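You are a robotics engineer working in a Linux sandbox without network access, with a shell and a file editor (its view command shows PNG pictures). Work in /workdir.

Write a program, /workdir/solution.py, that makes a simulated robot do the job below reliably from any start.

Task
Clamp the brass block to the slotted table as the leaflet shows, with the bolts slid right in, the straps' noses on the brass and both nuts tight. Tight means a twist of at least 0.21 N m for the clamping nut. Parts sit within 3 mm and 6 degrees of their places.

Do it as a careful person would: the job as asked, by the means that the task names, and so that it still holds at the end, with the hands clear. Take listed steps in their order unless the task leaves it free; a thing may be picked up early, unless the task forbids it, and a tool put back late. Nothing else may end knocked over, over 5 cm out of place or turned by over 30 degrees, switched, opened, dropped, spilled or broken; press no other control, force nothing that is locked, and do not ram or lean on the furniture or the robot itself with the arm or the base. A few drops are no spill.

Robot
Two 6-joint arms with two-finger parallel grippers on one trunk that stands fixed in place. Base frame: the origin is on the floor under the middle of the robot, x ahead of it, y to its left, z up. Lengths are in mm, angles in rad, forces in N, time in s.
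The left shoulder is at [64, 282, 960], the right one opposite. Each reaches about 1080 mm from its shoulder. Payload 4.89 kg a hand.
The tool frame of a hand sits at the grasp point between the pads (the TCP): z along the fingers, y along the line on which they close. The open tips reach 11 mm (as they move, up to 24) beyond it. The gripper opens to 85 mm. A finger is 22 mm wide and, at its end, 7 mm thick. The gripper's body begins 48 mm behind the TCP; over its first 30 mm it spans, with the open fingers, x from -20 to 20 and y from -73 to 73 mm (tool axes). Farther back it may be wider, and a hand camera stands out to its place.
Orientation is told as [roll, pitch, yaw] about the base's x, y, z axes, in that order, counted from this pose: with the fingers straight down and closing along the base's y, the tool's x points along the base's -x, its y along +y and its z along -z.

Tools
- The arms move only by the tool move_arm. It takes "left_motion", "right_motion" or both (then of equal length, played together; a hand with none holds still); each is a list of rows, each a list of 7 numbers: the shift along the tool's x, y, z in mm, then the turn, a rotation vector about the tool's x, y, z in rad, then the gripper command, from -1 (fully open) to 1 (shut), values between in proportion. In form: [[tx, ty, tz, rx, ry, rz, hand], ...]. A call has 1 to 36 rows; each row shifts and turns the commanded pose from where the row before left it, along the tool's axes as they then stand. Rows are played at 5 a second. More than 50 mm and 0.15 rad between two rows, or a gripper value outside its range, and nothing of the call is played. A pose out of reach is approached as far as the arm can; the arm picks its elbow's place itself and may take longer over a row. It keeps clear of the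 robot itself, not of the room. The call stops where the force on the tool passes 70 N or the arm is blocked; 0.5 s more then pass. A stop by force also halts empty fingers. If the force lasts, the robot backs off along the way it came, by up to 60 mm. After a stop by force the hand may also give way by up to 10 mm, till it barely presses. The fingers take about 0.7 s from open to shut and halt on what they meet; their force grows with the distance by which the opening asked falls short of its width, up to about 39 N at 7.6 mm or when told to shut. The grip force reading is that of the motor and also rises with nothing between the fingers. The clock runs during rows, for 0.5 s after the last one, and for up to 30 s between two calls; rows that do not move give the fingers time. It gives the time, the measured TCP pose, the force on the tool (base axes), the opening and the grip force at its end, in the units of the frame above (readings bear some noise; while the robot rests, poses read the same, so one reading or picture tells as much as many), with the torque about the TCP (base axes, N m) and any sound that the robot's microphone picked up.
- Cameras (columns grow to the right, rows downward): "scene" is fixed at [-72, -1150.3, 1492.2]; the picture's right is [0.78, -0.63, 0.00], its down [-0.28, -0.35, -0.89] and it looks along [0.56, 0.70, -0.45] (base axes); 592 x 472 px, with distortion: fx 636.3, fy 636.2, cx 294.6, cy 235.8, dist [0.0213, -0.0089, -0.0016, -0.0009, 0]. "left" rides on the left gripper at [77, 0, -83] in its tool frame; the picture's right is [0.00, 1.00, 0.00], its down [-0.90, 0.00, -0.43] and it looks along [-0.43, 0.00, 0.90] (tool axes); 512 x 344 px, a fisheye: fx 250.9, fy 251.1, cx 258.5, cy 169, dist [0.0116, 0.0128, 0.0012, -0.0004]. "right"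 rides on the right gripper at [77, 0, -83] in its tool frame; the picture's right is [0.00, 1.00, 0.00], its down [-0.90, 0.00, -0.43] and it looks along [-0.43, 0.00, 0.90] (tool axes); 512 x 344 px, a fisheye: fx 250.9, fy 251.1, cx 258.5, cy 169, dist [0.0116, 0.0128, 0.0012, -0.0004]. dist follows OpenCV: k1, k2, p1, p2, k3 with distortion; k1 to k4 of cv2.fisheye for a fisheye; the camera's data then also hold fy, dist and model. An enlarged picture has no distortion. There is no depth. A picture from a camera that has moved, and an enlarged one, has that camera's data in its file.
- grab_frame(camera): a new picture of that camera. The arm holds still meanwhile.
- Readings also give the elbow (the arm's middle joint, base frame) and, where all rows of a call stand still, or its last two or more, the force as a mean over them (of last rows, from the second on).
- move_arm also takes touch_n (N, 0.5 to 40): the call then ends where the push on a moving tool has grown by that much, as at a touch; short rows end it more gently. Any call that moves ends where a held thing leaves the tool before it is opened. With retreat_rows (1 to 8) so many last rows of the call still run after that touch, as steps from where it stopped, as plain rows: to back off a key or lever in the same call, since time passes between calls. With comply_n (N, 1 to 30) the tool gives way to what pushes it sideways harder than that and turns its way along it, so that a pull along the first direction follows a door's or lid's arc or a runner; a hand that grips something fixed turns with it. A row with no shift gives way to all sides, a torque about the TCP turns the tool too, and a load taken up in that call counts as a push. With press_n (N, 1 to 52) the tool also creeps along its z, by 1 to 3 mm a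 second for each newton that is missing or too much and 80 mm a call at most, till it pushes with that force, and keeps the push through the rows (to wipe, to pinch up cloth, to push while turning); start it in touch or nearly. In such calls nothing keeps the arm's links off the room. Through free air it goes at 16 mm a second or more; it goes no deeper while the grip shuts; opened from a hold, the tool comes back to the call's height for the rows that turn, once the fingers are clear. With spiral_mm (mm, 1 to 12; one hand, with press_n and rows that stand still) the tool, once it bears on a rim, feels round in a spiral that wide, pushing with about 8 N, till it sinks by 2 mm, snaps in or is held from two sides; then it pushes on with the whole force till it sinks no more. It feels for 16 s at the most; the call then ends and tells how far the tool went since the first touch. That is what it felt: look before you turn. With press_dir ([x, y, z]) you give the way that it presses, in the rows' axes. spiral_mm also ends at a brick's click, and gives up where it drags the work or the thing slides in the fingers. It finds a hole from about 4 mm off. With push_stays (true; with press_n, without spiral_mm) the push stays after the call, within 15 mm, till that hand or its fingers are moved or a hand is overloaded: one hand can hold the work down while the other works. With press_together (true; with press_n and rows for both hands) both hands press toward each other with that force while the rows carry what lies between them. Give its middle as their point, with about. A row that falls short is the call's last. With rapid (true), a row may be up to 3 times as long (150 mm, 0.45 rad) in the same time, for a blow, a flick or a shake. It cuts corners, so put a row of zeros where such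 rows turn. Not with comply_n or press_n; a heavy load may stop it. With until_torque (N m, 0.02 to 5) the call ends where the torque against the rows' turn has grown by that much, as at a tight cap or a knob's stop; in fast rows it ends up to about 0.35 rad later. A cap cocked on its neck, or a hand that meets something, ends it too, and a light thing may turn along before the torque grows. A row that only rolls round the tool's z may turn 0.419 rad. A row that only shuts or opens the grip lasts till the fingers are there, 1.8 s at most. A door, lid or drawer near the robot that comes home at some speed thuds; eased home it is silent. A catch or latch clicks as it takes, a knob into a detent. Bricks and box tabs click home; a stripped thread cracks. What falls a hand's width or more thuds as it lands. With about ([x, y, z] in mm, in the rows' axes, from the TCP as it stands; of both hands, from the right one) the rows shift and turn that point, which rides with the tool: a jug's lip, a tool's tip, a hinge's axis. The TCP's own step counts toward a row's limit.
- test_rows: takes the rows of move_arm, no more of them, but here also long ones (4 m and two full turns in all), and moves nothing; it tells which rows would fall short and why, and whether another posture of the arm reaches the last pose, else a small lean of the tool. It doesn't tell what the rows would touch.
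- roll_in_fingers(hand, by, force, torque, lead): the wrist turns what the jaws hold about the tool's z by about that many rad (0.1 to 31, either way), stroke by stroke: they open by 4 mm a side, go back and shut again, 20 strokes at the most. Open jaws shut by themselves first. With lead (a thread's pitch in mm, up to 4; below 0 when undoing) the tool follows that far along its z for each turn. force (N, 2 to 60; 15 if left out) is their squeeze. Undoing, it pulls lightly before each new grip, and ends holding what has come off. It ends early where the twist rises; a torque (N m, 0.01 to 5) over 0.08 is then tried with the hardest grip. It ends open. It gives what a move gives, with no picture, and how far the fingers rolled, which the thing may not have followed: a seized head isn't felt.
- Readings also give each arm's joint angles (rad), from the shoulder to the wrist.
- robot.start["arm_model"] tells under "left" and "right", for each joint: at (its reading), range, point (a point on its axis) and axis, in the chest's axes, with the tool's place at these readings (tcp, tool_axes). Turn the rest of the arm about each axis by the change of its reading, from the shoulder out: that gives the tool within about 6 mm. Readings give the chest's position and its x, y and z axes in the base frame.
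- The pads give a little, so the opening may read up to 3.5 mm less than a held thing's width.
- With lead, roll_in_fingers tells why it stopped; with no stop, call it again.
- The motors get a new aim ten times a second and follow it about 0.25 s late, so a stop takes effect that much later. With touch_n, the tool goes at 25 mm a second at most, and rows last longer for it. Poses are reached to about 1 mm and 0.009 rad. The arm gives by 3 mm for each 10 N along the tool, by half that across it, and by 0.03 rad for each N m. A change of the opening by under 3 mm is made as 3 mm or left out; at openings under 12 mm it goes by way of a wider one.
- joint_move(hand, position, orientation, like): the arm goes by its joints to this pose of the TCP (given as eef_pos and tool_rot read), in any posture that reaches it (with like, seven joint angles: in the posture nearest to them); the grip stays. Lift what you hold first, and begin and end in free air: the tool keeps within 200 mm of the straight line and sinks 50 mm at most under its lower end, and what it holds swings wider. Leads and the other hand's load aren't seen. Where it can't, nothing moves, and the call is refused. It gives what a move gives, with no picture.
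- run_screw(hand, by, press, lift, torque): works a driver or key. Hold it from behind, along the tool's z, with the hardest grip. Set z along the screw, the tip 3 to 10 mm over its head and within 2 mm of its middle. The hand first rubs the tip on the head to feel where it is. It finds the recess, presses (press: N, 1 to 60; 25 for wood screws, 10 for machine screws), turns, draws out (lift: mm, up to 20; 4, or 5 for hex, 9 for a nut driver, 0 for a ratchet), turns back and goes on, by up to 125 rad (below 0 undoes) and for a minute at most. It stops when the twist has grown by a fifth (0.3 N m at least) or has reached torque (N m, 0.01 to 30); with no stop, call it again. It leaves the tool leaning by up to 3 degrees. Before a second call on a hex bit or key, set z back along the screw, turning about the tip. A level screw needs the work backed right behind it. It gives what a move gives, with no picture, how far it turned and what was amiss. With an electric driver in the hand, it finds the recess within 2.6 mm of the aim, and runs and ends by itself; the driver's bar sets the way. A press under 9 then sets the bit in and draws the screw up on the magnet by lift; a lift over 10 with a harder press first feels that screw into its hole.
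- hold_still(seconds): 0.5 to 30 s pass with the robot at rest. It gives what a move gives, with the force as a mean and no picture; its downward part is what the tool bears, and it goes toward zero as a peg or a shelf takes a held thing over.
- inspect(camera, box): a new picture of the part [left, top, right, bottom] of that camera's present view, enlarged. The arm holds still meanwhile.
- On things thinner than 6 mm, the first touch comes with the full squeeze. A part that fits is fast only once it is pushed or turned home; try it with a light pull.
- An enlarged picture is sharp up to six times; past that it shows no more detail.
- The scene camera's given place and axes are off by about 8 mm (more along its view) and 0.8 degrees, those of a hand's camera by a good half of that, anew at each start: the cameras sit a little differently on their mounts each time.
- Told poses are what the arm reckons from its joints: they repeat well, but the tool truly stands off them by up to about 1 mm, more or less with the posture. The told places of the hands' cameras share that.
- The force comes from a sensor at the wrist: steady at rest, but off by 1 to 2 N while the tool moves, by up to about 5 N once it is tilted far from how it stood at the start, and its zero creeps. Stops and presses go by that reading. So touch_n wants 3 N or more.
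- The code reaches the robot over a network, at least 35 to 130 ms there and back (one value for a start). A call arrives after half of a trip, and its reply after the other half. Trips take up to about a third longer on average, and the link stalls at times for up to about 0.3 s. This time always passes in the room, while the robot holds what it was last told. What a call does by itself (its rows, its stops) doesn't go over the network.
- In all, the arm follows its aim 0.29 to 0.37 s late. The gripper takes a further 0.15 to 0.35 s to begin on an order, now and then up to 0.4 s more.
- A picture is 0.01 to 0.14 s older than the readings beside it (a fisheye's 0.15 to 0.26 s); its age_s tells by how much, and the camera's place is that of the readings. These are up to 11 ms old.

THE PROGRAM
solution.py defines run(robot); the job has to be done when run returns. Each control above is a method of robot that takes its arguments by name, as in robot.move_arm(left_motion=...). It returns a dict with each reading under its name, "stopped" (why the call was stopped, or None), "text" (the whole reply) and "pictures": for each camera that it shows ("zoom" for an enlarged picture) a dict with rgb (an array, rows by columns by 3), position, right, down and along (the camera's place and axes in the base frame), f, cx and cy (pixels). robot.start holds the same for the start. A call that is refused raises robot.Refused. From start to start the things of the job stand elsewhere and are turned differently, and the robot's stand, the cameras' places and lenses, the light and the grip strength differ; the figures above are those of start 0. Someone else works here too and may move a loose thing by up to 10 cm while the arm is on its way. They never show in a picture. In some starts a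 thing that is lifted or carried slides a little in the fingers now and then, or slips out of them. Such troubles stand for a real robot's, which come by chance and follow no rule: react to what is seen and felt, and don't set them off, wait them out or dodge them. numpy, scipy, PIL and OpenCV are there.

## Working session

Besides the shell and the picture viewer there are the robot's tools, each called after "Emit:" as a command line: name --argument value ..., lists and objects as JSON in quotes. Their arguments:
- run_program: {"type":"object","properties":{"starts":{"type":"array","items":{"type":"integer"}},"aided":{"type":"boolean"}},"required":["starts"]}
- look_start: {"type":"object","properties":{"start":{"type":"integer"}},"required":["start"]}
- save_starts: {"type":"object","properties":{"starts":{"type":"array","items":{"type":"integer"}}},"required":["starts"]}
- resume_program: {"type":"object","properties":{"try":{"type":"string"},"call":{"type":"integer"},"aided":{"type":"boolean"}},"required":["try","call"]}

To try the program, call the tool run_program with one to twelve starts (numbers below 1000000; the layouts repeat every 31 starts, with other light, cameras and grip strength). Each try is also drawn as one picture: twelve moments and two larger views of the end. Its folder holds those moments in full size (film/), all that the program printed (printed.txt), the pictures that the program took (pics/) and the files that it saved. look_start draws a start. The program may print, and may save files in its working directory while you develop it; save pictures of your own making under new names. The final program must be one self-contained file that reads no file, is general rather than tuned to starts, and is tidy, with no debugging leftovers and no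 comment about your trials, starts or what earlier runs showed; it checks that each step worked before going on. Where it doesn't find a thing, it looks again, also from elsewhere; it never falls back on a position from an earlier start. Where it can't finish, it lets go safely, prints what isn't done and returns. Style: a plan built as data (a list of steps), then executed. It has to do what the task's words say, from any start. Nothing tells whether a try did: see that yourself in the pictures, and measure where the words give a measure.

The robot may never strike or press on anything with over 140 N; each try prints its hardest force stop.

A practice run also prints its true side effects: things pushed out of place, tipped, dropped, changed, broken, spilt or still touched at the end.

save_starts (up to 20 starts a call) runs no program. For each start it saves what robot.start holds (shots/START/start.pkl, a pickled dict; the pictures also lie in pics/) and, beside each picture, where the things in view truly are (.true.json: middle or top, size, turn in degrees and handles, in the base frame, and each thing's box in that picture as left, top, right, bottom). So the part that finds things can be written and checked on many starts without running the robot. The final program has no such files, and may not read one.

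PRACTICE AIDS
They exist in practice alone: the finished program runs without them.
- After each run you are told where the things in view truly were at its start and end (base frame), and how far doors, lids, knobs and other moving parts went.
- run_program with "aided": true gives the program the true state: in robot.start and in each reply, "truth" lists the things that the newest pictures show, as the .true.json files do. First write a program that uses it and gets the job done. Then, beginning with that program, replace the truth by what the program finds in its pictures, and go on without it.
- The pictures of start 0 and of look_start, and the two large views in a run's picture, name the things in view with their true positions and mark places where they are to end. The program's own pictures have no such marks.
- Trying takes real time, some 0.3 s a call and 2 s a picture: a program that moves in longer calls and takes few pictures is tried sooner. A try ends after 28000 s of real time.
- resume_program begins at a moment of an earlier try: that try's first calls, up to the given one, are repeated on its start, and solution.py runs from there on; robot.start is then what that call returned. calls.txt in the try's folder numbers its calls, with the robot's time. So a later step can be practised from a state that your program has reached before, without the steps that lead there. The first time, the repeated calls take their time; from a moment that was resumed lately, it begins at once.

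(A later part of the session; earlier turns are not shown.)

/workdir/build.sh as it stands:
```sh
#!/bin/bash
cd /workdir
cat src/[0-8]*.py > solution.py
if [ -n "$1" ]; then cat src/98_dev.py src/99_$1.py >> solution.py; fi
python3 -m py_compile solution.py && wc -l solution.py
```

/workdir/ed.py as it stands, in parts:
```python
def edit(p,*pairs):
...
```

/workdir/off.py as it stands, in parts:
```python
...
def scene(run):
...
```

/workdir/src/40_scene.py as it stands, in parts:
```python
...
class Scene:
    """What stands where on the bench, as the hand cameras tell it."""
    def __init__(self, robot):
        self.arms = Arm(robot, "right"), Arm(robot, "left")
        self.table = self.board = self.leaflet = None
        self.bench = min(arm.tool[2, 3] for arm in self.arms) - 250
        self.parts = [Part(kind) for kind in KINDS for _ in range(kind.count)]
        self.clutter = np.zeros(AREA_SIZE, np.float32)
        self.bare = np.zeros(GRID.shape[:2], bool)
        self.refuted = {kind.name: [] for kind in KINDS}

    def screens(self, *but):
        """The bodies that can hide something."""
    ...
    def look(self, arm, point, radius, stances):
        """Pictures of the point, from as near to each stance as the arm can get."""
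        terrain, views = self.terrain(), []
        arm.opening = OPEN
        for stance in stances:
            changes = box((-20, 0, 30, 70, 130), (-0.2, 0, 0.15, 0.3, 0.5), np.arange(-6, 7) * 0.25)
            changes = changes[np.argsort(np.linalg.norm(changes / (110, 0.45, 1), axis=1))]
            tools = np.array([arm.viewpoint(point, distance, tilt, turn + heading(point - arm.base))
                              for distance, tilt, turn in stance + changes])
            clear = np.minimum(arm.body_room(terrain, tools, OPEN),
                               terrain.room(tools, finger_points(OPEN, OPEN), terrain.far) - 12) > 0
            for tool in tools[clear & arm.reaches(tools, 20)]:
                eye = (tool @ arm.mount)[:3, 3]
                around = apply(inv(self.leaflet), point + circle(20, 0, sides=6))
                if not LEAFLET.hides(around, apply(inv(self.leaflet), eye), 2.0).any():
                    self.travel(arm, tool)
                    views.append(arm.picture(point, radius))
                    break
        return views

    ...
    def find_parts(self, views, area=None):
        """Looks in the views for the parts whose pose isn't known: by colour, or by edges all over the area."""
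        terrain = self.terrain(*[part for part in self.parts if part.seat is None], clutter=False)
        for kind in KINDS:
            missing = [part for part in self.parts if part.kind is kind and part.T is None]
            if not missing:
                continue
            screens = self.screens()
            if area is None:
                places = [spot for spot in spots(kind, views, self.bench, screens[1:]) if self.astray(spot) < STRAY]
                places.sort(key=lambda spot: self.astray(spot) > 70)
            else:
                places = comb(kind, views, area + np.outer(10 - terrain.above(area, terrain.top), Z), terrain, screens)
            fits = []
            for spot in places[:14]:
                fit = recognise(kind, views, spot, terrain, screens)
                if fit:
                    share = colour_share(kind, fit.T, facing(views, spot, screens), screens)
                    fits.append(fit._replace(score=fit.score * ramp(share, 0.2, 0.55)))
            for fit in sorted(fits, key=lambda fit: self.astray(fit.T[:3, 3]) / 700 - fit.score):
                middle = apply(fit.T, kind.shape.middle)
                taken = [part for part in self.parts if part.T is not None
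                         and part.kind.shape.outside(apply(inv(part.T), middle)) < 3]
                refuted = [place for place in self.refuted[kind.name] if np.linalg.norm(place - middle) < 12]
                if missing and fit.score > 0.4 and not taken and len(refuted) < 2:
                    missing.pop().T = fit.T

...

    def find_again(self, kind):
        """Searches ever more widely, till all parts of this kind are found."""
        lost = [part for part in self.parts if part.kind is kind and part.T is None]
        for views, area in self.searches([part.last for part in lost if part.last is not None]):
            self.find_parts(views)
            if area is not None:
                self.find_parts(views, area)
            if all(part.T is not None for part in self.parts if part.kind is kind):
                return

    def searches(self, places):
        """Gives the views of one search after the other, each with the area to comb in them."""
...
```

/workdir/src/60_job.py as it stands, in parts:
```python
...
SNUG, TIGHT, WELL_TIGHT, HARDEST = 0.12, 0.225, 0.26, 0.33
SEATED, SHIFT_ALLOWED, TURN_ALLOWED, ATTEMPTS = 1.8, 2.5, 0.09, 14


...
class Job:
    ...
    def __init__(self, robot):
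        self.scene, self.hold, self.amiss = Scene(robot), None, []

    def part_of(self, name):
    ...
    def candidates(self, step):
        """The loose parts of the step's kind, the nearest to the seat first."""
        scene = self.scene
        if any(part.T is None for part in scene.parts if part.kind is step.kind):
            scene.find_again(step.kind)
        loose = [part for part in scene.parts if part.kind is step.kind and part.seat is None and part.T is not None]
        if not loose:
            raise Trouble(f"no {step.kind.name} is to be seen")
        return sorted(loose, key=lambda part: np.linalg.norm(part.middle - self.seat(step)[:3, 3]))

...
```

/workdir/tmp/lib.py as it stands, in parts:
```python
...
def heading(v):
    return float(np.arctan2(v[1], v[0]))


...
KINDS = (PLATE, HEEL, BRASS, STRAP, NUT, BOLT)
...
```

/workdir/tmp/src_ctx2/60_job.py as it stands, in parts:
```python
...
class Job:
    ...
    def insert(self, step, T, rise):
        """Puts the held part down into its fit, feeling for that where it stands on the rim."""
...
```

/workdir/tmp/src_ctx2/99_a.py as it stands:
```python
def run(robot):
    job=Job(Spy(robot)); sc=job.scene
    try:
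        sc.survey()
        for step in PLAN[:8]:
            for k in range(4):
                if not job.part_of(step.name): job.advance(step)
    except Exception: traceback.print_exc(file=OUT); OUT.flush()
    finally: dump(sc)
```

```bash
cd /workdir; cat src/20_vision.py src/25_finding.py
```

```text
# ------------------------------------------------------------------ fitting outlines to pictures

Fit = namedtuple("Fit", "T score weakest merit")
Matches = namedtuple("Matches", "points normals pixels weights")


class View:
    """An undistorted picture, its camera's pose and the bodies that may stand in the way."""

    def __init__(self, picture, T, screens=(), gains=1.0):
        self.rgb = np.asarray(picture["rgb"] * gains, np.float32)
        self.f = picture["f"]
        self.centre = np.array([picture["cx"], picture["cy"]])
        self.T = T
        self.screens = list(screens)
        self.cache, self.novel = {}, 1

    @property
    def eye(self):
        return self.T[:3, 3]

    def project(self, points):
        local = (points - self.eye) @ self.T[:3, :3]
        return self.f * local[..., :2] / np.maximum(local[..., 2:], 1.0) + self.centre

    def rays(self, pixels):
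        flat = (np.asarray(pixels, float) - self.centre) / self.f
        return np.concatenate([flat, np.ones_like(flat[..., :1])], -1) @ self.T[:3, :3].T

    def at_height(self, pixels, z):
        rays = self.rays(pixels)
        return self.eye + rays * (z - self.eye[2]) / rays[..., 2:]

    def scale(self, point):
        """Pixels to the mm at that point."""
        return self.f / max((point - self.eye) @ self.T[:3, 2], 1.0)

    def blurred(self, sigma):
        if sigma not in self.cache:
            self.cache[sigma] = cv2.GaussianBlur(self.rgb, (0, 0), sigma)
        return self.cache[sigma]

    def painted(self, rgb):
        """The same view with other pixels."""
        view = copy.copy(self)
        view.rgb, view.cache = np.asarray(rgb, np.float32), {}
        return view

    def apart_from(self, bodies):
        """The same view, whose edge maps leave out the edges of these bodies."""
        view = self.painted(self.rgb)
        view.novel = np.ones(self.rgb.shape[:2], np.uint8)
        for shape, T in bodies:
            _, pixels, normals = self.outline(shape, T, [body for body in bodies if body[1] is not T])
            for middle, half in zip(pixels, self.scale(T[:3, 3]) * normals[:, ::-1] * (1, -1)):
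                cv2.line(view.novel, np.rint(middle - half).astype(int), np.rint(middle + half).astype(int), 0, 6)
        return view

    def edge_maps(self, slack):
        """For each of twelve directions, how plain (0 to 255) an edge across it is, within slack pixels."""
        if ("edges", slack) not in self.cache:
            image = self.blurred(1.0)
            dy, dx = np.gradient(image, axis=(0, 1))
            xx, xy, yy = (dx * dx).sum(2), (dx * dy).sum(2), (dy * dy).sum(2)
            contrast = np.sqrt(xx + yy) * 1.3 / (1.6 + 0.02 * cv2.erode(image.mean(2), np.ones((5, 5))))
            ridge = self.novel * contrast > 0.8 * cv2.dilate(contrast, np.ones((3, 3)))
            plain, twice = ridge * contrast ** 2 / (contrast ** 2 + 2), np.arctan2(2 * xy, xx - yy)
            disc = cv2.getStructuringElement(cv2.MORPH_ELLIPSE, (2 * slack + 1,) * 2)
            maps = [cv2.dilate(plain * ramp(np.cos(twice - k * np.pi / 6), 0.6, 0.9), disc) for k in range(12)]
            self.cache["edges", slack] = np.uint8([255 * cv2.GaussianBlur(m, (0, 0), 0.5 + slack / 2) for m in maps])
        return self.cache["edges", slack]

    def colours(self, pixels, sigma=1.0):
        grid = np.asarray(pixels, np.float32)
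        flat = grid.reshape(-1, grid.shape[-2], 2)
        found = cv2.remap(self.blurred(sigma), flat, None, cv2.INTER_LINEAR, borderMode=cv2.BORDER_REPLICATE)
        return found.reshape(grid.shape[:-1] + (3,))

    def cover(self, bodies):
        """The pixels on which these bodies show."""
        mask = np.zeros(self.rgb.shape[:2], np.uint8)
        for shape, T in bodies:
            for solid in shape.solids:
                corners = np.clip(self.project(apply(T, solid.corners)), -30000, 30000)
                cv2.fillConvexPoly(mask, cv2.convexHull(np.rint(corners).astype(np.int32)), 1)
        return mask > 0

    def sees(self, points, screens=()):
        pixels = self.project(points)
        clear = ((pixels > 4) & (pixels < np.array(self.rgb.shape[1::-1]) - 5)).all(1)
        for shape, T in self.screens + list(screens):
            if clear.any():
                back = inv(T)
                clear[clear] = ~shape.hides(apply(back, points[clear]), apply(back, self.eye), 0.7)
        return clear

    def outline(self, shape, T, screens=(), rough=False):
        """The shape's edge points that show here: their places, pixels and normals in the picture."""
        eye = apply(inv(T), self.eye)
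        if rough:
            index = shape.roughly(tuple(np.rint(6 * unit(eye - shape.middle)).astype(int)))
        else:
            index = shape.showing(eye)
            index = index[self.sees(apply(T, shape.points[index]), screens)]
        points, tangents = apply(T, shape.points[index]), shape.tangents[index] @ T[:3, :3].T
        pixels = self.project(points)
        along = unit(self.project(points + 0.1 * tangents) - pixels)
        return points, pixels, np.c_[-along[:, 1], along[:, 0]]

    def contrast(self, pixels, normals, steps, sigma):
        """How sharply the colour changes across the edge, at steps along its normal; 1 is plain to see."""
        along = np.c_[normals[:, 1], -normals[:, 0]]
        line = pixels[:, None] + steps[None, :, None] * normals[:, None]
        profile = np.mean([self.colours(line + k * sigma * along[:, None], sigma) for k in (-2, 0, 2)], axis=0)
        slope = np.linalg.norm(np.gradient(profile, steps, axis=1), axis=2) * np.hypot(sigma, 0.8)
        return slope / (1.6 + 0.02 * profile.mean(2).min(1, keepdims=True))

    def match(self, shape, T, reach, screens=()):
        """For each edge point the picture's likeliest edge within reach (mm) of it."""
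        points, pixels, normals = self.outline(shape, T, screens)
        if len(points) < 4:
            return None
        span = max(reach * self.scale(points.mean(0)), 2.5)
        sigma = 1.0 if span < 9 else 2.0
        steps = np.linspace(-span, span, 2 * int(np.ceil(span / (0.7 * sigma))) + 1)
        contrast = self.contrast(pixels, normals, steps, sigma)
        before, here, after = contrast[:, :-2], contrast[:, 1:-1], contrast[:, 2:]
        merit = np.where((here >= before) & (here > after), here / (here + 2.5), 0)
        best = (merit * np.exp(-1.2 * (steps[1:-1] / span) ** 2)).argmax(1)
        each = np.arange(len(points)), best
        fine = 0.5 * (before - after)[each] / np.minimum((before - 2 * here + after)[each], -1e-6)
        shift = steps[best + 1] + np.clip(fine, -0.5, 0.5) * (steps[1] - steps[0])
        weights = np.where(merit[each] > 0, here[each] ** 2 / (here[each] ** 2 + 2.0), 0)
        return Matches(points, normals, pixels + shift[:, None] * normals, weights)

    def misfit(self, points, found):
        """How far (mm) each point lies off its edge, and the direction in which moving it helps."""
        local = (points - self.eye) @ self.T[:3, :3]
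        gradient = np.c_[found.normals, -(found.normals * local[:, :2]).sum(1) / local[:, 2]]
        size = np.linalg.norm(gradient, axis=1)
        miss = ((found.pixels - self.project(points)) * found.normals).sum(1) * local[:, 2] / self.f
        return miss / size, gradient / size[:, None] @ self.T[:3, :3].T


def judged(shape, T, views, screens=()):
    """How well the pictures confirm the shape's outline.

    score is the share confirmed, weakest that of the worst side, and merit also counts the length.
    """
    good, total = np.zeros((2, 8))
    for view in views:
        found = view.match(shape, T, 1.2, screens)
        if found:
            miss, _ = view.misfit(found.points, found)
            slack = 0.3 + 0.7 / view.scale(T[:3, 3])
            x, y, _ = (found.points - apply(T, shape.middle)).T
            side = np.floor(np.arctan2(y, x) * 4 / np.pi).astype(int) % 8
            good += np.bincount(side, found.weights * np.exp(-(miss / slack) ** 2), 8)
            total += np.bincount(side, minlength=8)
    return Fit(T, good.sum() / (total.sum() + 5), ((good + 1) / (total + 2)).min(), good.sum() - 0.35 * total.sum())


def refine(shape, T, views, reaches=(3, 2, 1.2, 0.8), prior=None, screens=()):
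    """Moves the shape till its edges lie on those of the pictures.

    prior is (pose, axes, spreads): where it is believed to be, and how surely along and about these axes.
    """
    believed, axes, spreads = prior or (T, np.eye(3), (20, 20, 20, 0.5, 0.5, 0.5))
    stiffness = np.kron(np.eye(2), axes.T) / np.array(spreads, float)[:, None]
    for reach in reaches:
        back = inv(T)
        matched = [(view, view.match(shape, T, reach, screens)) for view in views]
        matched = [(view, found, apply(back, found.points)) for view, found in matched if found]
        for width in (1.0, 0.5, 0.3):
            H = stiffness.T @ stiffness
            b = H @ offset(T, believed)
            for view, found, own in matched:
                points = apply(T, own)
                miss, gradient = view.misfit(points, found)
                J = np.c_[gradient, np.cross(points - T[:3, 3], gradient)]
                noise = 0.25 + 0.15 * reach + 0.5 / view.scale(T[:3, 3])
                weights = found.weights / (1 + (miss / (width * reach)) ** 2) ** 2 / noise ** 2
                H, b = H + J.T @ (J * weights[:, None]), b + J.T @ (weights * miss)
            T = nudged(T, np.linalg.solve(H, b))
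    return judged(shape, T, views, screens)


def lying_flat(T, spread=20.0):
    return T, np.eye(3), (spread, spread, spread, 1e-3, 1e-3, 0.3)


def standing(T, axes=np.eye(3)):
    """The belief that a body can only be a little off T, and only in the plane of the first two axes."""
    return T, axes, (3, 3, 0.02, 1e-4, 1e-4, 0.1)


def calibrate(shape, T, views, screens=()):
    """Corrects the views of one hand camera, which all show the shape; gives the correction and the fit."""
    stiffness = 1 / np.array([30, 30, 30, 0.005, 0.005, 0.3, 6, 6, 8, 0.012, 0.012, 0.012]) ** 2
    correction = np.eye(4)
    poses = [refine(shape, T, [view], (12, 8, 5, 3), lying_flat(T), screens).T for view in views]
    for reach, widths in [(2, (20, 8, 3, 1)), (3, (2, 1))] + [(r, (r, r / 2, r / 3)) for r in (2, 1.4, 1, 0.8)]:
        matched = [(view, view.match(shape, P, reach, screens), inv(P)) for view, P in zip(views, poses)]
        matched = [(view, found, apply(back, found.points)) for view, found, back in matched if found]
        for width in widths:
            H, b = np.diag(stiffness), stiffness * np.r_[np.zeros(6), offset(correction, np.eye(4))]
            for view, found, own in matched:
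                points, axes = apply(T, own), view.T[:3, :3]
                miss, gradient = view.misfit(points, found)
                J = np.c_[gradient, np.cross(points - T[:3, 3], gradient),
                          -gradient @ axes, -np.cross(points - view.eye, gradient) @ axes]
                weights = found.weights / (1 + (miss / width) ** 2) ** 2
                H, b = H + J.T @ (J * weights[:, None]), b + J.T @ (weights * miss)
            step = np.linalg.solve(H, b)
            T, change = nudged(T, step[:6]), pose(spin(step[9:]), step[6:9])
            correction = correction @ change
            for view in views:
                view.T = view.T @ change
        poses = [T] * len(views)
    return correction, judged(shape, T, views, screens)


# ------------------------------------------------------------------ finding things

AREA_CORNER, AREA_SIZE, CELL = np.array([500, -700]), (600, 1260), 2.0
GRID = AREA_CORNER + CELL * np.indices((AREA_SIZE[0] // 2, AREA_SIZE[1] // 2)).transpose(1, 2, 0)
WOOD = np.array([172.0, 140.0, 88.0])


def likeness(rgb, colour):
    """How much these pixels look like the named colour, from 0 to 1."""
    r, g, b = np.moveaxis(np.log(rgb + 4), -1, 0)
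    warm, cold, light = r - g, b - g, rgb[..., 1]
    grey = ramp(np.abs(warm), 0.24, 0.14) * ramp(np.abs(cold + 0.03), 0.3, 0.2)
    tests = {
        "red": lambda: ramp(warm, 0.5, 0.8) * ramp(cold, -0.45, -0.3),
        "blue": lambda: ramp(cold, 0.25, 0.45) * ramp(warm, -0.25, -0.45),
        "black": lambda: ramp(np.abs(warm), 0.3, 0.18) * ramp(cold, -0.22, -0.12) * ramp(light, 105, 80),
        "steel": lambda: grey * ramp(light, 45, 65),
        "paper": lambda: grey * ramp(light, 80, 105),
        "wood": lambda: ramp(warm, 0.02, 0.08) * ramp(warm, 0.45, 0.35) * ramp(cold, -0.25, -0.33) * ramp(light, 50, 70),
        "yellow": lambda: ramp(cold, -0.45, -0.7) * ramp(np.abs(warm - 0.13), 0.3, 0.2) * ramp(light, 60, 90),
        "brass": lambda: np.maximum(ramp(warm + cold, -0.3, -0.4) * ramp(np.abs(warm - 0.1), 0.2, 0.12)
                                    * ramp(light, 45, 65), ramp(light, 190, 215)),
        "mat": lambda: ramp(warm, -0.12, -0.25) * ramp(cold, 0.2, 0.1) * ramp(light, 125, 105),
    }
    return tests[colour]()


def overhead(views, fields, z, bodies=()):
    """The mean of the views' fields as if all lay at height z, on GRID, and where any view tells of it."""
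    points = np.concatenate([GRID, np.full(GRID.shape[:2] + (1,), z)], -1)
    total, count = np.zeros((2,) + GRID.shape[:2], np.float32)
    for view, field in zip(views, fields):
        clear = (~view.cover(view.screens + list(bodies))).astype(np.float32)
        pixels = np.clip(view.project(points), -5, 5000).astype(np.float32)
        total += cv2.remap(field.astype(np.float32) * clear, pixels, None, cv2.INTER_LINEAR)
        count += cv2.remap(clear, pixels, None, cv2.INTER_LINEAR)
    return total / np.maximum(count, 0.5), count > 0.5


def coloured(views, colour):
    return [likeness(view.blurred(1.0), colour) for view in views]


def find_table(views):
    """Tries each pair of yellow marks on steel as the pair at one end of the slot."""
    fits = []
    for view in views:
        steel = cv2.blur(likeness(view.blurred(1.0), "steel"), (41, 41))
        _, _, stats, middles = cv2.connectedComponentsWithStats((coloured([view], "yellow")[0] > 0.5).astype(np.uint8))
        marks = [m for m, area in zip(middles, stats[:, 4]) if 25 < area < 900 and steel[int(m[1]), int(m[0])] > 0.5]
        for pair in itertools.permutations(marks, 2):
            a, b = view.at_height(pair, view.eye[2] - 1.0) - view.eye
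            depth = 2 * MARK_ACROSS / np.linalg.norm(a - b)
            if 200 < depth < 600:
                R = spin(Z * (heading(a - b) - np.pi / 2))
                T = pose(R, view.eye + (a + b) / 2 * depth - MARK_ALONG * R[:, 0])
                fits.append(refine(TABLE, T, [view], (10, 6, 4, 2), lying_flat(T)))
    best = max(fits, key=lambda fit: fit.score, default=None)
    return best and refine(TABLE, best.T, views, (6, 4, 2), lying_flat(best.T))


def find_board(views, bench):
    """Slides the board's outline over a map of the wood."""
    wood, seen = overhead(views, coloured(views, "wood"), bench + BOARD_HEIGHT)
    field = np.where(seen, wood - 0.4, 0).astype(np.float32)
    cells = (np.indices((201, 201)).transpose(1, 2, 0) - 100) * CELL
    places = []
    for yaw in np.radians(np.arange(0, 180, 3)):
        inside = (np.abs(cells @ spin(Z * yaw)[:2, :2]) < BOARD.corners.max(0)[:2]).all(-1)
        merit = cv2.filter2D(field, -1, inside.astype(np.float32), borderType=cv2.BORDER_CONSTANT)
        places.append((merit.max(), yaw, GRID.reshape(-1, 2)[merit.argmax()]))
    _, yaw, middle = max(places, key=lambda place: place[0])
    poses = [pose(spin(Z * a), np.r_[middle, bench + BOARD_HEIGHT]) for a in (yaw, yaw + np.pi)]
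    return max((refine(BOARD, T, views, (12, 8, 5, 3, 2), lying_flat(T)) for T in poses), key=lambda fit: fit.score)


def wood_gains(views, board):
    """What the camera's colours must be multiplied by to show the board as WOOD."""
    points = apply(board, box(np.linspace(-160, 160, 20), np.linspace(-80, 80, 10), (0,)))
    seen = np.vstack([view.colours(view.project(points)[None])[0][view.sees(points)] for view in views])
    gains = WOOD / np.median(seen, axis=0)
    return gains / gains[1] ** 0.5


def find_leaflet(views, bench, table):
    """Fits its outline to that of the paper, starting from the near corner of each large patch."""
    masks = [cv2.morphologyEx(paper * ~view.cover([(TABLE, table)]), cv2.MORPH_CLOSE, np.ones((7, 7)))
             for view, paper in zip(views, coloured(views, "paper"))]
    plain = [view.painted(np.dstack([150 * mask] * 3)) for view, mask in zip(views, masks)]
    patches = cv2.morphologyEx((overhead(views, masks, bench + 3)[0] > 0.4).astype(np.uint8), cv2.MORPH_OPEN,
                               np.ones((9, 9)))
    count, labels, stats, _ = cv2.connectedComponentsWithStats(patches)
    fits = []
    for cells in (GRID[labels == k] for k in range(1, count) if stats[k, 4] * CELL ** 2 > 5000):
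        for yaw in (-0.1, 0, 0.1):
            T = pose(spin(Z * yaw), np.r_[cells[(cells @ (-1, 0.3)).argmax()], bench])
            fits.append(refine(LEAFLET, T, plain, (20, 12, 6, 3), (T, np.eye(3), (30, 30, 0.1, 1e-3, 1e-3, 0.3))))
    return max(fits, key=lambda fit: fit.merit, default=None)


def spots(kind, views, bench, bodies):
    """Places that have the kind's colour on a patch of its size, the likeliest first."""
    field, _ = overhead(views, coloured(views, kind.colour), bench + 14, bodies)
    size = kind.shape.solids[0].radius / CELL
    peak = cv2.GaussianBlur(field, (0, 0), 0.45 * size) - 0.8 * cv2.GaussianBlur(field, (0, 0), 1.1 * size)
    tops = (peak == cv2.dilate(peak, np.ones((9, 9)))) & (peak > 0.12)
    return [np.r_[place, bench + 14] for place in GRID[tops][np.argsort(-peak[tops])]]


@functools.cache
def attitudes(name):
    """The ways in which a part of this kind may be turned as it lies."""
    kind = next(kind for kind in KINDS if kind.name == name)
    turns = []
    for k, up in enumerate(kind.rests):
        leans = [np.zeros(3)] + [kind.lean * level(a) for a in np.arange(4) * np.pi / 2 if kind.lean and k == 0]
        yaws = np.arange(0, 360 / (kind.alike if abs(up[2]) > 0.99 else 1), 12 if kind.shape.radius < 32 else 7.5)
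        turns += [spin(Z * yaw) @ spin(lean) @ aligning(up, Z) for lean in leans for yaw in np.radians(yaws)]
    return np.array(turns)


def colour_share(kind, T, views, screens=()):
    """How much of the part shows in its proper colour; allows for what upright steel mirrors."""
    body = kind.shape.solids[0]
    points = apply(T, body.middle + 0.75 * (body.corners - body.middle))
    points = np.vstack([points, (points + np.roll(points, len(points) // 3, 0)) / 2])
    seen = [view.colours(view.project(points)[None])[0][view.sees(points, screens)] for view in views]
    mirroring = 0.3 * (kind.colour == "steel" and T[2, 2] < 0.8)
    return likeness(np.vstack(seen), kind.colour).sum() / (sum(map(len, seen)) + 1) + mirroring


def facing(views, spot, screens):
    """The three nearest of the views that show the spot."""
    views = [view for view in views if view.sees(spot + box((-10, 10), (-10, 10), (0,)), screens).sum() > 1]
    return sorted(views, key=lambda view: np.linalg.norm(view.eye - spot))[:3]


def guesses(kind, views, spot, terrain, reach):
    """(merit, pose) for each way in which the part may lie near the spot, the best first."""
    shape, body = kind.shape, kind.shape.solids[0]
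    probes = spot + box((-10, 10), (-10, 10), (0,))
    shifts = box(*[np.arange(-reach, reach + 0.1, 2.0)] * 2, (0,))
    moves = [np.rint(view.project(spot + shifts) - view.project(spot)).astype(int) for view in views]
    maps = [view.edge_maps(round(1.2 * view.scale(spot))) for view in views]
    sight = np.mean([(view.eye - spot) / (view.eye - spot)[2] for view in views], axis=0)
    heights = spot[2] - terrain.above(probes, terrain.top)
    grounds = [heights.min(), heights.max()] if np.ptp(heights) > 5.5 else [heights.mean()]
    found = []
    for R, ground in itertools.product(attitudes(kind.name), grounds):
        height = ground + ((body.middle - shape.corners) @ R[2]).max()
        T = pose(R, spot + sight * (height - spot[2]) - R @ body.middle)
        merit = np.zeros(len(shifts))
        for view, move, edges in zip(views, moves, maps):
            _, pixels, normals = view.outline(shape, T, rough=True)
            bins = np.rint(np.arctan2(normals[:, 1], normals[:, 0]) / np.pi * len(edges)).astype(int) % len(edges)
            at = np.clip(np.rint(pixels).astype(int) + move[:, None], 0, np.array(edges.shape[:0:-1]) - 1)
            merit += (edges[bins, at[..., 1], at[..., 0]] / 255 - 0.3).sum(1)
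        found.append((merit.max(), shifted(T, shifts[merit.argmax()])))
    return sorted(found, key=lambda guess: -guess[0])


def recognise(kind, views, spot, terrain, screens=(), hints=(), tries=8):
    """The pose near the spot that explains the pictures best, of all in which such a part may lie."""
    shape, views, tried = kind.shape, facing(views, spot, screens), []
    if not views:
        return None
    for _, T in guesses(kind, views, spot, terrain, 8.0):
        if len(tried) < tries and all(turn_between(kind, T, other) > 0.3 or abs(T[2, 3] - other[2, 3]) > 5
                                      for other in tried):
            tried.append(T)

    def fitted(T):
        fit = refine(shape, T, views, (3, 2.2, 1.5, 1), (T, np.eye(3), (20, 20, 5, 0.15, 0.15, 0.3)), screens)
        merit = fit.merit - 0.05 * abs(fit.merit) * (fit.T[2, 2] < -0.5)
        for view, field in vivid:
            merit += 0.7 * field[view.cover([(shape, fit.T)])].sum() / view.scale(spot) ** 2
        return fit._replace(merit=merit)

    vivid = [(view, coloured([view], "red")[0] - 0.5) for view in views if kind.colour == "red"]
    best = max(map(fitted, tried + list(hints)), key=lambda fit: fit.merit)
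    middle = pose(p=shape.solids[0].middle)
    flipped = [best.T @ middle @ pose(spin(axis * np.pi)) @ inv(middle) for axis in (X, Y, Z)[:1 if kind.alike > 1 else 3]]
    best = max([best] + [fitted(T) for T in flipped if kind not in (BOLT, BRASS)], key=lambda fit: fit.merit)
    return best._replace(score=best.score * ramp(best.weakest, -0.3, 0.4))


def comb(kind, views, places, terrain, bodies):
    """Of the spots near these places, those with edges most like the part's that the bodies do not explain."""
    novel, found = [view.apart_from(bodies) for view in views], []
    for place in places:
        showing = facing(novel, place, bodies)
        if showing:
            merit, T = guesses(kind, showing, place, terrain, 10.0)[0]
            found.append((merit / len(showing), apply(T, kind.shape.solids[0].middle)))
    best = []
    for _, spot in sorted(found, key=lambda pair: -pair[0]):
        if all(np.linalg.norm((spot - other)[:2]) > 8 for other in best):
            best.append(spot)
    return best[:10]


def alike_poses(kind, T):
    """All the poses in which the part looks as it does at T."""
    return [T @ pose(spin(Z * 2 * np.pi * k / kind.alike)) for k in range(kind.alike)]


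def turn_between(kind, A, B):
    turn = A[:3, :3].T @ B[:3, :3]
    yaws = 2 * np.pi * np.arange(kind.alike) / kind.alike
    traces = turn[2, 2] + np.cos(yaws) * (turn[0, 0] + turn[1, 1]) + np.sin(yaws) * (turn[1, 0] - turn[0, 1])
    return float(np.arccos(np.clip((traces.max() - 1) / 2, -1, 1)))
```

```bash
cd /workdir; cat src/98_dev.py src/99_a.py src/99_r.py src/99_t.py; cat dv.sh; ls runs
```

```text
import pickle,time,os,traceback
np.set_printoptions(precision=2,suppress=True,linewidth=200)
LOG=[]; OUT=open('dev.txt','w'); JOB=[]; NC=[0]
def say(*a): print(*a,file=OUT,flush=True)
class Spy:
    def __init__(s,r): s.r=r; s.start=r.start; s.Refused=r.Refused
    def __getattr__(s,n):
        f=getattr(s.r,n)
        def g(**k):
            out=f(**k); NC[0]+=1
            if 'thud' in out['text'].lower() or 'crack' in out['text'].lower() or 'spiral_mm' in k or (out.get('stopped') and not k.get('touch_n') and not k.get('until_torque')): say('   TEXT',[l for l in out['text'].split('\n') if not l.startswith(('left_','right_','chest','time_s'))])
            return out
        return g
_pic=Arm.picture
def picture(self,point,radius):
    v=_pic(self,point,radius); v.side=self.side; v.tool=self.tool; v.gap=self.gap; v.raw=np.clip(v.rgb/self.gains,0,255).round().astype(np.uint8); v.n=len(LOG); LOG.append((v.side,v.raw,v.f,v.centre,v.T.copy(),v.tool,v.gap)); return v
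Arm.picture=picture
_play=Arm.play
def play(self,poses,**o):
    st=_play(self,poses,**o)
    if o or len(poses)<6 or st: 
        d=offset(self.aim,self.tool)
        say('   #%d'%NC[0],self.side[0],len(poses)-1,{k:v for k,v in o.items() if k!='press_dir'} or '',(st or '')[:24],'miss',d[:3],(d[3:]*1000).round().astype(int),'z %.1f'%self.tool[2,3],'F',self.force,'gap',self.gap)
    return st
Arm.play=play
FITS=[]
_refine=refine
import sys
def refine(shape,T,views,*a,**k):
    f=_refine(shape,T,views,*a,**k); who=sys._getframe(1).f_code.co_name
    if who in('pick','measure','sight','inspect','resting','examine','review'):
        d=offset(T,f.T); FITS.append(tile(who,shape,f,views[0],a[2] if len(a)>2 else ()))
        say(' ',who,'v%d'%views[0].n,'%.2f/%.2f'%(f.score,f.weakest),'at',f.T[:3,3],'moved',d[:3],np.degrees(d[3:]))
    return f
def wrap(cls,name,fmt=None):
    f=getattr(cls,name)
    def g(self,*a,**k):
        r=f(self,*a,**k)
        if fmt: say(' ',name,fmt(self,a,r))
        return r
    setattr(cls,name,g)
mv=lambda s,a,m: m and ('%.1f'%m.cost,m.arm.side,'final' if m.final else 'stage',m.end is not None and str(m.end[:3,3].round())+' up %.1f'%m.end[2,2],'slant %.0f'%np.degrees(np.arccos(np.clip(-m.grasp[2,2],-1,1))),int(m.width),int(m.opening))
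wrap(Planner,'from_rest',mv); wrap(Planner,'from_hand',mv); wrap(Planner,'anyhow',mv)
wrap(Job,'lower',lambda s,a,r:'over %.2f'%r)
wrap(Hold,'measure',lambda s,a,r:s.grip[:3,3])
def tile(who,sh,f,v,scr,size=256):
    c=v.project(apply(f.T,sh.middle)[None])[0]; r=sh.radius*v.scale(f.T[:3,3])*1.1
    if sh is TABLE: c=np.array([256,256.]); r=256
    k=size/(2*r); M=np.array([[k,0,size/2-k*c[0]],[0,k,size/2-k*c[1]]])
    im=cv2.warpAffine(v.raw,M,(size,size),flags=cv2.INTER_CUBIC)
    for p in np.rint(v.outline(sh,f.T,scr)[1]*k+M[:,2]).astype(int):
        if 0<=p[0]<size and 0<=p[1]<size: im[p[1],p[0]]=(0,255,255)
    cv2.putText(im,'%s v%d %.2f'%(who,v.n,f.score),(3,12),0,.42,(255,255,0)); return im
def dump(sc):
    pickle.dump(LOG,open('log.pkl','wb'))
    pickle.dump(state(sc),open('scene.pkl','wb'))
    if FITS: np.save('tiles.npy',np.array(FITS))
    import resource; u=resource.getrusage(resource.RUSAGE_SELF); say('cpu',u.ru_utime,'MB',u.ru_maxrss//1024)
def state(sc):
    return dict(table=sc.table,board=sc.board,leaflet=sc.leaflet,bench=sc.bench,parts=[(p.kind.name,p.T) for p in sc.parts],seats=[p.seat for p in sc.parts],clutter=sc.clutter>0,bare=sc.bare,mounts=[a.mount for a in sc.arms],gains=[a.gains for a in sc.arms],aims=[a.aim for a in sc.arms],openings=[a.opening for a in sc.arms])
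def restore(sc,d):
    sc.table,sc.board,sc.leaflet,sc.bench=d['table'],d['board'],d['leaflet'],d['bench']
    for p,(n,T),seat in zip(sc.parts,d['parts'],d['seats']): p.T,p.seat=T,seat and seat.replace('brass block','brass')
    sc.clutter=d['clutter']*np.float32(CLUTTER_HEIGHT); sc.bare=d['bare']
    for a,m,g,aim,o in zip(sc.arms,d['mounts'],d['gains'],d['aims'],d['openings']): a.mount,a.gains,a.aim,a.opening=m,g,aim,o
_advance=Job.advance
def advance(self,step):
    say('==',step.name,'call',NC[0],'t',max(a.state['time_s'] for a in self.scene.arms)); pickle.dump(state(self.scene),open('state%d.pkl'%NC[0],'wb'))
    return _advance(self,step)
Job.advance=advance
def resumed(robot,run,state_file):
    s=int(run.split('start')[-1]); base=pickle.load(open('/workdir/shots/%d/start.pkl'%s,'rb'))
    spy=Spy(robot); now=robot.start; spy.start=base
    job=Job(spy)
    for a in job.scene.arms: a.state=now
    restore(job.scene,pickle.load(open('/workdir/runs/%s/%s'%(run,state_file),'rb')))
    return job

_sw=Wrench.swing
def swing(self,to,rate,pitch=0.,**o):
    r=_sw(self,to,rate,pitch,**o)
    if o: say('  swing',o,'STOP' if r else '','%.2f'%(self.angle-self.first),self.arm.twist,self.arm.force,'grip',self.arm.state[self.arm.side+'_grasp_force'],self.arm.gap)
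    return r
Wrench.swing=swing
wrap(Wrench,'borne',lambda s,a,r:'%.2f grip %.0f'%(r,s.arm.state[s.arm.side+'_grasp_force']))
_rec=Job.recover
def recover(self,step):
    say('!! TROUBLE',sys.exc_info()[1],'call',NC[0]); return _rec(self,step)
Job.recover=recover
_fp=Scene.find_parts
def find_parts(self,views,*k):
    _fp(self,views,*k); say('  found',len(k),[(p.kind.name[:2],p.T is not None and str(p.middle.round()),p.T is not None and round(p.T[2,2],1)) for p in self.parts if p.seat is None])
Scene.find_parts=find_parts
_ini=Job.__init__
def ini(self,robot): _ini(self,robot); JOB.append(self)
Job.__init__=ini
_run=run
def run(robot):
    try: _run(Spy(robot))
    except Exception: traceback.print_exc(file=OUT); OUT.flush(); print('CRASH')
    finally: dump(JOB[0].scene)
def run(robot):
    import json
    run_,state_=json.load(open('/workdir/tmp/resume.json'))[:2]
    job=resumed(robot,run_,state_); sc=job.scene
    for a in sc.arms:
        if a.distance(a.aim)>4: a.aim=a.tool
    try:
        try: job.carry_out(PLAN)
        except Trouble as t: print('GAVE UP',t)
        job.finish(); print([s.name for s in PLAN if not job.part_of(s.name)],job.amiss)
    except Exception: traceback.print_exc(file=OUT); OUT.flush(); print('CRASH')
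    finally: dump(sc)
RUN='014_start1'
def run(robot):
    job=resumed(robot,RUN,'scene.pkl'); sc=job.scene
    try:
      for step in PLAN[8:9]:
        arm=sc.arms[0]; nut=job.part_of(step.name); nut.seat=None
        move=Planner(sc,nut,step,job.seat(step)).from_rest(); nT=nut.T
        job.pick(nut,move)
        w=Wrench(sc,job.hold,sc.table@step.seat); inward=w.seat[:3,0]; across=w.seat[:3,1]
        def tell(tag):
            tr=robot.grab_frame(camera='right')['truth']; tr=tr['things'] if isinstance(tr,dict) else tr; out=[]
            for t in tr:
                c=t.get('centre') or t.get('top')
                if t['name'] in('slot bolt','strap clamp','clamping nut') and np.linalg.norm(np.array(c[:2])-w.seat[:2,3])<12:
                    key=[k for k in t if 'turn' in k or 'yaw' in k][0]; out.append('%s %.1f'%(t['name'][:4],(t[key]-60+90)%180-90))
            say('>>',tag,sorted(out),arm.force,'%.2f'%(arm.twist-w.idle))
        def shift(v): arm.play([arm.aim,shifted(arm.aim,v)]+[shifted(arm.aim,v)]*2)
        tell('start')
        for name,v in (('none',0*Z),('up3',3*Z),('in1',1.0*inward),('in2',2*inward),('across1.5',1.5*across),('up2in1',2*Z+inward)):
            arm.set_fingers(37); w.swing(w.last,.4); arm.steer(w.swung(w.upright,w.angle)); arm.set_fingers(0)
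            w.swing(w.angle-2.2,.3,still=2); tell(name+' undone')
            w.regrip(); arm.steer(w.swung(w.upright,w.angle))
            w.swing(w.angle+.1,.1,still=2); tell('  fwd')
            axis=w.seat.copy(); shift(v); w.seat=shifted(axis,v*(1,1,0)); F=arm.force
            w.swing(w.last,.3,still=2); w.seat=axis; tell('  tight F=%s'%F)
        job.let_go(); nut.seat=step.name
    except Exception: traceback.print_exc(file=OUT); OUT.flush()
    finally: dump(sc)
#!/bin/bash
# dv.sh start [grep-pattern]
d=$(ls -d /workdir/runs/*_start$1 | tail -1)
sed 's/np.float64//g; s/np.int64//g; s/  */ /g; s/\[ /[/g; s/ \]/]/g; s/stopped in row/ROW/; s/(right h*//; s/(left h*//' $d/dev.txt | tr -d "'" | grep -E "${2:-.}"
002_start0
003_start0
004_start0
005_start0
006_start1
006_start10
006_start18
006_start3
006_start4
006_start6
007_start0
007_start11
007_start13
007_start15
007_start19
007_start2
007_start3
007_start5
007_start6
007_start7
008_start3
009_start0
010_start0
011_start0
012_start0
013_start0
014_start1
014_start2
015_start1
016_start1
017_start2
018_start2
019_start3
019_start4
019_start5
019_start6
020_start1
021_start1
```

```bash
cd /workdir; cat ed.py; cat > tmp/e1.py <<'EOF'
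import sys; sys.path.insert(0,'/workdir')
from ed import edit
edit('40_scene.py',
('''    def find_again(self, kind):
        """Searches ever more widely, till all parts of this kind are found."""
        lost = [part for part in self.parts if part.kind is kind and part.T is None]
        for views, area in self.searches([part.last for part in lost if part.last is not None]):
            self.find_parts(views)
            if area is not None:
                self.find_parts(views, area)
            if all(part.T is not None for part in self.parts if part.kind is kind):
                return
''','''    def lost(self, kind):
        return [part for part in self.parts if part.kind is kind and part.T is None]

    def find_again(self, kind):
        """Searches ever more widely, till all parts of this kind are found; says whether they were."""
        for views, area in self.searches([part.last for part in self.lost(kind) if part.last is not None]):
            self.find_parts(views)
            if area is not None:
                self.find_parts(views, area)
            if not self.lost(kind):
                return True
        self.sidestep = 0.6 - self.sidestep
        return False
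'''),
('''        self.refuted = {kind.name: [] for kind in KINDS}
''','''        self.refuted = {kind.name: [] for kind in KINDS}
        self.sidestep = 0.0
'''),
('''turn + heading(point - arm.base))
''','''turn + self.sidestep + heading(point - arm.base))
'''),
('''            missing = [part for part in self.parts if part.kind is kind and part.T is None]
''','''            missing = self.lost(kind)
'''))
edit('60_job.py',
('''        if any(part.T is None for part in scene.parts if part.kind is step.kind):
            scene.find_again(step.kind)
''','''        if scene.lost(step.kind) and self.fruitless[step.name] < SEARCHES and not scene.find_again(step.kind):
            self.fruitless[step.name] += 1
'''),
('''        self.scene, self.hold, self.amiss = Scene(robot), None, []
''','''        self.scene, self.hold, self.amiss, self.fruitless = Scene(robot), None, [], Counter()
'''),
('''SEATED, SHIFT_ALLOWED, TURN_ALLOWED, ATTEMPTS = 1.8, 2.5, 0.09, 14
''','''SEATED, SHIFT_ALLOWED, TURN_ALLOWED = 1.8, 2.5, 0.09
ATTEMPTS, SEARCHES = 14, 2
'''))
EOF
python3 tmp/e1.py; ./build.sh a
```

```text
def edit(p,*pairs):
    p='/workdir/src/'+p; s=open(p).read()
    for a,b in pairs:
        if isinstance(a,tuple):
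            i=s.index(a[0]); j=s.index(a[1],i) if a[1] else len(s); s=s[:i]+b+s[j:]
        else:
            assert s.count(a)==1,(p,a,s.count(a)); s=s.replace(a,b)
    open(p,'w').write(s)
2000 solution.py
```

Emit:
run_program --starts '[5,6,7,10]'

```text
start 5: the program ran to its end; ended at 69 s after 38 calls; force stops 0; side effects: none; picture: runs/022_start5/film.png
truly, at the start (base frame, mm): slotted table middle [775.0, -332.0, 797.0], turned -91.0 degrees; nest plate middle [871.0, 128.0, 796.0], turned -127.0 degrees; brass block middle [694.0, 93.0, 795.0], turned -175.0 degrees; slot bolt middle [787.0, -66.0, 818.0], turned -146.0 degrees; heel block middle [910.0, -8.0, 795.0], turned 109.0 degrees; strap clamp middle [757.0, 11.0, 794.0], turned 90.0 degrees; slot bolt middle [770.0, -174.0, 818.0], turned 89.0 degrees; heel block middle [899.0, -171.0, 796.0], turned 132.0 degrees; strap clamp middle [827.0, 2.0, 794.0], turned -90.0 degrees; clamping nut middle [711.0, -66.0, 795.0], turned 15.0 degrees; clamping nut middle [707.0, -164.0, 795.0], turned -80.0 degrees; clamp set board middle [792.0, -15.0, 787.0], turned -90.0 degrees; digital scale tare button middle [959.0, -430.0, 799.0], slid to -0.0 (shut 0.0, open 2.0); large screwdriver middle [794.0, 442.0, 792.0], turned -112.0 degrees
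truly, at the end (base frame, mm): slotted table middle [775.0, -332.0, 797.0], turned -91.0 degrees; nest plate middle [871.0, 128.0, 796.0], turned -127.0 degrees; brass block middle [694.0, 93.0, 795.0], turned -175.0 degrees; slot bolt middle [787.0, -66.0, 818.0], turned -146.0 degrees; heel block middle [910.0, -8.0, 795.0], turned 109.0 degrees; strap clamp middle [757.0, 11.0, 794.0], turned 90.0 degrees; slot bolt middle [770.0, -174.0, 818.0], turned 89.0 degrees; heel block middle [899.0, -171.0, 796.0], turned 132.0 degrees; strap clamp middle [827.0, 2.0, 794.0], turned -90.0 degrees; clamping nut middle [711.0, -66.0, 795.0], turned 15.0 degrees; clamping nut middle [707.0, -164.0, 795.0], turned -80.0 degrees; tailstock handwheel middle [776.0, 562.0, 883.0], turned to -0.0 degrees (shut 0.0, open 360.0); feed handwheel middle [712.0, 579.0, 815.0], turned to 0.0 degrees (shut 0.0, open 360.0); large screwdriver middle [794.0, 442.0, 792.0], turned -112.0 degrees; cross slide handwheel middle [634.0, 703.0, 827.0], turned to -0.0 degrees (shut 0.0, open 360.0); small screwdriver middle [789.0, 506.0, 786.0], turned -128.0 degrees
truly, parts that move: digital scale tare button slides from 0 (shut) to 2 (open) mm: -0 at the start, -0 to -0 on the way, -0 at the end; tailstock handwheel turns from 0 (shut) to 360 (open) degrees: -0 at the start, -0 to -0 on the way, -0 at the end; feed handwheel turns from 0 (shut) to 360 (open) degrees: 0 at the start, 0 to 0 on the way, 0 at the end; cross slide handwheel turns from 0 (shut) to 360 (open) degrees: -0 at the start, -0 to -0 on the way, -0 at the end; drill lever turns from 0 (shut) to 72 (open) degrees: -0 at the start, -0 to -0 on the way, -0 at the end; drill switch turns from 0 (shut) to 24 (open) degrees: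 0 at the start, 0 to 0 on the way, 0 at the end
Giving up: the slotted table is not to be seen.
Not done: slide the first bolt in; slide the second bolt in; set the nest plate on the pins; lay the brass in the nest; stand the first heel block at its marks; stand the second heel block at its marks; lay the first strap on; lay the second strap on; screw the first nut tight; screw the second nut tight.

start 6: the program ran to its end; ended at 1442 s after 795 calls; force stops 0; side effects: none; picture: runs/022_start6/film.png
truly, at the start (base frame, mm): slotted table middle [791.0, -161.0, 797.0], turned -130.0 degrees; nest plate middle [879.0, 342.0, 796.0], turned -62.0 degrees; brass block middle [711.0, 368.0, 795.0], turned 160.0 degrees; slot bolt middle [789.0, 128.0, 818.0], turned -90.0 degrees; heel block middle [905.0, 145.0, 795.0], turned -90.0 degrees; strap clamp middle [754.0, 217.0, 794.0], turned 90.0 degrees; slot bolt middle [788.0, 62.0, 818.0], turned -90.0 degrees; heel block middle [875.0, 21.0, 803.0], turned 50.0 degrees; strap clamp middle [824.0, 208.0, 794.0], turned -90.0 degrees; clamping nut middle [737.0, 113.0, 795.0], turned -137.0 degrees; clamping nut middle [721.0, 52.0, 795.0], turned 99.0 degrees; clamp set board middle [789.0, 190.0, 787.0], turned -90.0 degrees
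truly, at the end (base frame, mm): slotted table middle [791.0, -161.0, 797.0], turned -130.0 degrees; nest plate middle [791.0, -161.0, 813.0], turned 51.0 degrees; brass block middle [791.0, -161.0, 824.0], turned -130.0 degrees; slot bolt middle [823.0, -122.0, 824.0], turned -136.0 degrees; heel block middle [842.0, -99.0, 817.0], turned -130.0 degrees; strap clamp middle [826.0, -118.0, 836.0], turned 52.0 degrees; slot bolt middle [759.0, -200.0, 824.0], turned -133.0 degrees; heel block middle [738.0, -225.0, 817.0], turned 50.0 degrees; strap clamp middle [756.0, -203.0, 836.0], turned -129.0 degrees; clamping nut middle [823.0, -122.0, 847.0], turned 134.0 degrees; clamping nut middle [759.0, -200.0, 847.0], turned 42.0 degrees; leaflet middle [800.0, -525.0, 913.0], turned -90.0 degrees
truly, parts that move: drill lever turns from 0 (shut) to 72 (open) degrees: -0 at the start, -0 to -0 on the way, -0 at the end; digital scale tare button slides from 0 (shut) to 2 (open) mm: -0 at the start, -0 to -0 on the way, -0 at the end; drill switch turns from 0 (shut) to 24 (open) degrees: 0 at the start, 0 to 0 on the way, 0 at the end; table clamp screw turns from 0 (shut) to 360 (open) degrees: 0 at the start, 0 to 0 on the way, 0 at the end
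The brass block is clamped.

start 7: the program ran to its end; ended at 1415 s after 775 calls; force stops 0; side effects: none; picture: runs/022_start7/film.png
truly, at the start (base frame, mm): slotted table middle [805.0, -358.0, 797.0], turned -86.0 degrees; nest plate middle [924.0, 146.0, 796.0], turned 89.0 degrees; brass block middle [745.0, 146.0, 795.0], turned 70.0 degrees; slot bolt middle [845.0, -36.0, 818.0], turned -90.0 degrees; heel block middle [905.0, -35.0, 805.0], turned -90.0 degrees; strap clamp middle [810.0, 53.0, 794.0], turned 90.0 degrees; slot bolt middle [845.0, -102.0, 818.0], turned -90.0 degrees; heel block middle [872.0, -169.0, 795.0], turned 12.0 degrees; strap clamp middle [880.0, 44.0, 794.0], turned -90.0 degrees; clamping nut middle [785.0, -36.0, 795.0], turned -90.0 degrees; clamping nut middle [785.0, -102.0, 795.0], turned -90.0 degrees; leaflet middle [850.0, -725.0, 913.0], turned -90.0 degrees; digital scale tare button middle [1009.0, -430.0, 799.0], slid to -0.0 (shut 0.0, open 2.0)
truly, at the end (base frame, mm): slotted table middle [805.0, -358.0, 797.0], turned -86.0 degrees; nest plate middle [805.0, -358.0, 813.0], turned 94.0 degrees; brass block middle [805.0, -358.0, 824.0], turned -86.0 degrees; slot bolt middle [808.0, -408.0, 824.0], turned 87.0 degrees; heel block middle [811.0, -440.0, 817.0], turned 94.0 degrees; strap clamp middle [801.0, -303.0, 836.0], turned 95.0 degrees; slot bolt middle [801.0, -307.0, 824.0], turned -92.0 degrees; heel block middle [799.0, -276.0, 817.0], turned 93.0 degrees; strap clamp middle [809.0, -413.0, 836.0], turned -85.0 degrees; clamping nut middle [808.0, -408.0, 847.0], turned -160.0 degrees; clamping nut middle [801.0, -307.0, 847.0], turned -150.0 degrees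; feed handwheel middle [762.0, 579.0, 815.0], turned to 0.0 degrees (shut 0.0, open 360.0); tailstock handwheel middle [826.0, 562.0, 883.0], turned to -0.0 degrees (shut 0.0, open 360.0); cross slide handwheel middle [684.0, 703.0, 827.0], turned to -0.0 degrees (shut 0.0, open 360.0); large screwdriver middle [844.0, 442.0, 792.0], turned -112.0 degrees; small screwdriver middle [839.0, 506.0, 786.0], turned -128.0 degrees
truly, parts that move: digital scale tare button slides from 0 (shut) to 2 (open) mm: -0 at the start, -0 to -0 on the way, -0 at the end; feed handwheel turns from 0 (shut) to 360 (open) degrees: 0 at the start, 0 to 0 on the way, 0 at the end; tailstock handwheel turns from 0 (shut) to 360 (open) degrees: -0 at the start, -0 to -0 on the way, -0 at the end; cross slide handwheel turns from 0 (shut) to 360 (open) degrees: -0 at the start, -0 to -0 on the way, -0 at the end; table clamp screw turns from 0 (shut) to 360 (open) degrees: 0 at the start, 0 to 0 on the way, 0 at the end
The brass block is clamped.

start 10: the program ran to its end; ended at 45 s after 26 calls; force stops 0; side effects: none; picture: runs/022_start10/film.png
truly, at the start (base frame, mm): slotted table middle [734.0, -267.0, 797.0], turned -91.0 degrees; nest plate middle [800.0, 261.0, 796.0], turned 5.0 degrees; brass block middle [684.0, 228.0, 796.0], turned -86.0 degrees; slot bolt middle [745.0, 52.0, 818.0], turned -86.0 degrees; heel block middle [864.0, 95.0, 790.0], turned -7.0 degrees; strap clamp middle [703.0, 138.0, 794.0], turned 94.0 degrees; slot bolt middle [744.0, -26.0, 818.0], turned 103.0 degrees; heel block middle [789.0, -24.0, 804.0], turned -53.0 degrees; strap clamp middle [774.0, 134.0, 794.0], turned -86.0 degrees; clamping nut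 middle [648.0, 21.0, 792.0], turned -38.0 degrees; clamping nut middle [708.0, -91.0, 786.0], turned -61.0 degrees; clamp set board middle [740.0, 114.0, 787.0], turned -86.0 degrees; large screwdriver middle [744.0, 543.0, 792.0], turned -112.0 degrees; t-handle key middle [795.0, 485.0, 784.0], turned -35.0 degrees; sheet offcut middle [896.0, 405.0, 781.0], turned -90.0 degrees; wooden mallet middle [840.0, 446.0, 811.0], turned -90.0 degrees
truly, at the end (base frame, mm): slotted table middle [734.0, -267.0, 797.0], turned -91.0 degrees; nest plate middle [800.0, 261.0, 796.0], turned 5.0 degrees; brass block middle [684.0, 228.0, 796.0], turned -86.0 degrees; slot bolt middle [745.0, 52.0, 818.0], turned -86.0 degrees; heel block middle [864.0, 95.0, 790.0], turned -7.0 degrees; strap clamp middle [703.0, 138.0, 794.0], turned 94.0 degrees; slot bolt middle [744.0, -26.0, 818.0], turned 103.0 degrees; heel block middle [789.0, -24.0, 804.0], turned -53.0 degrees; strap clamp middle [774.0, 134.0, 794.0], turned -86.0 degrees; clamping nut middle [648.0, 21.0, 792.0], turned -38.0 degrees; clamping nut middle [708.0, -91.0, 786.0], turned -61.0 degrees; large screwdriver middle [744.0, 543.0, 792.0], turned -112.0 degrees; leaflet middle [750.0, -625.0, 913.0], turned -90.0 degrees; tailstock handwheel middle [726.0, 662.0, 883.0], turned to -0.0 degrees (shut 0.0, open 360.0); feed handwheel middle [662.0, 680.0, 815.0], turned to 0.0 degrees (shut 0.0, open 360.0); small screwdriver middle [739.0, 606.0, 786.0], turned -128.0 degrees
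truly, parts that move: tailstock handwheel turns from 0 (shut) to 360 (open) degrees: -0 at the start, -0 to -0 on the way, -0 at the end; feed handwheel turns from 0 (shut) to 360 (open) degrees: 0 at the start, 0 to 0 on the way, 0 at the end; drill lever turns from 0 (shut) to 72 (open) degrees: -0 at the start, -0 to -0 on the way, -0 at the end; drill switch turns from 0 (shut) to 24 (open) degrees: 0 at the start, 0 to 0 on the way, 0 at the end; digital scale tare button slides from 0 (shut) to 2 (open) mm: -0 at the start, -0 to -0 on the way, -0 at the end
Giving up: the leaflet is not to be seen.
Not done: slide the first bolt in; slide the second bolt in; set the nest plate on the pins; lay the brass in the nest; stand the first heel block at its marks; stand the second heel block at its marks; lay the first strap on; lay the second strap on; screw the first nut tight; screw the second nut tight.
```

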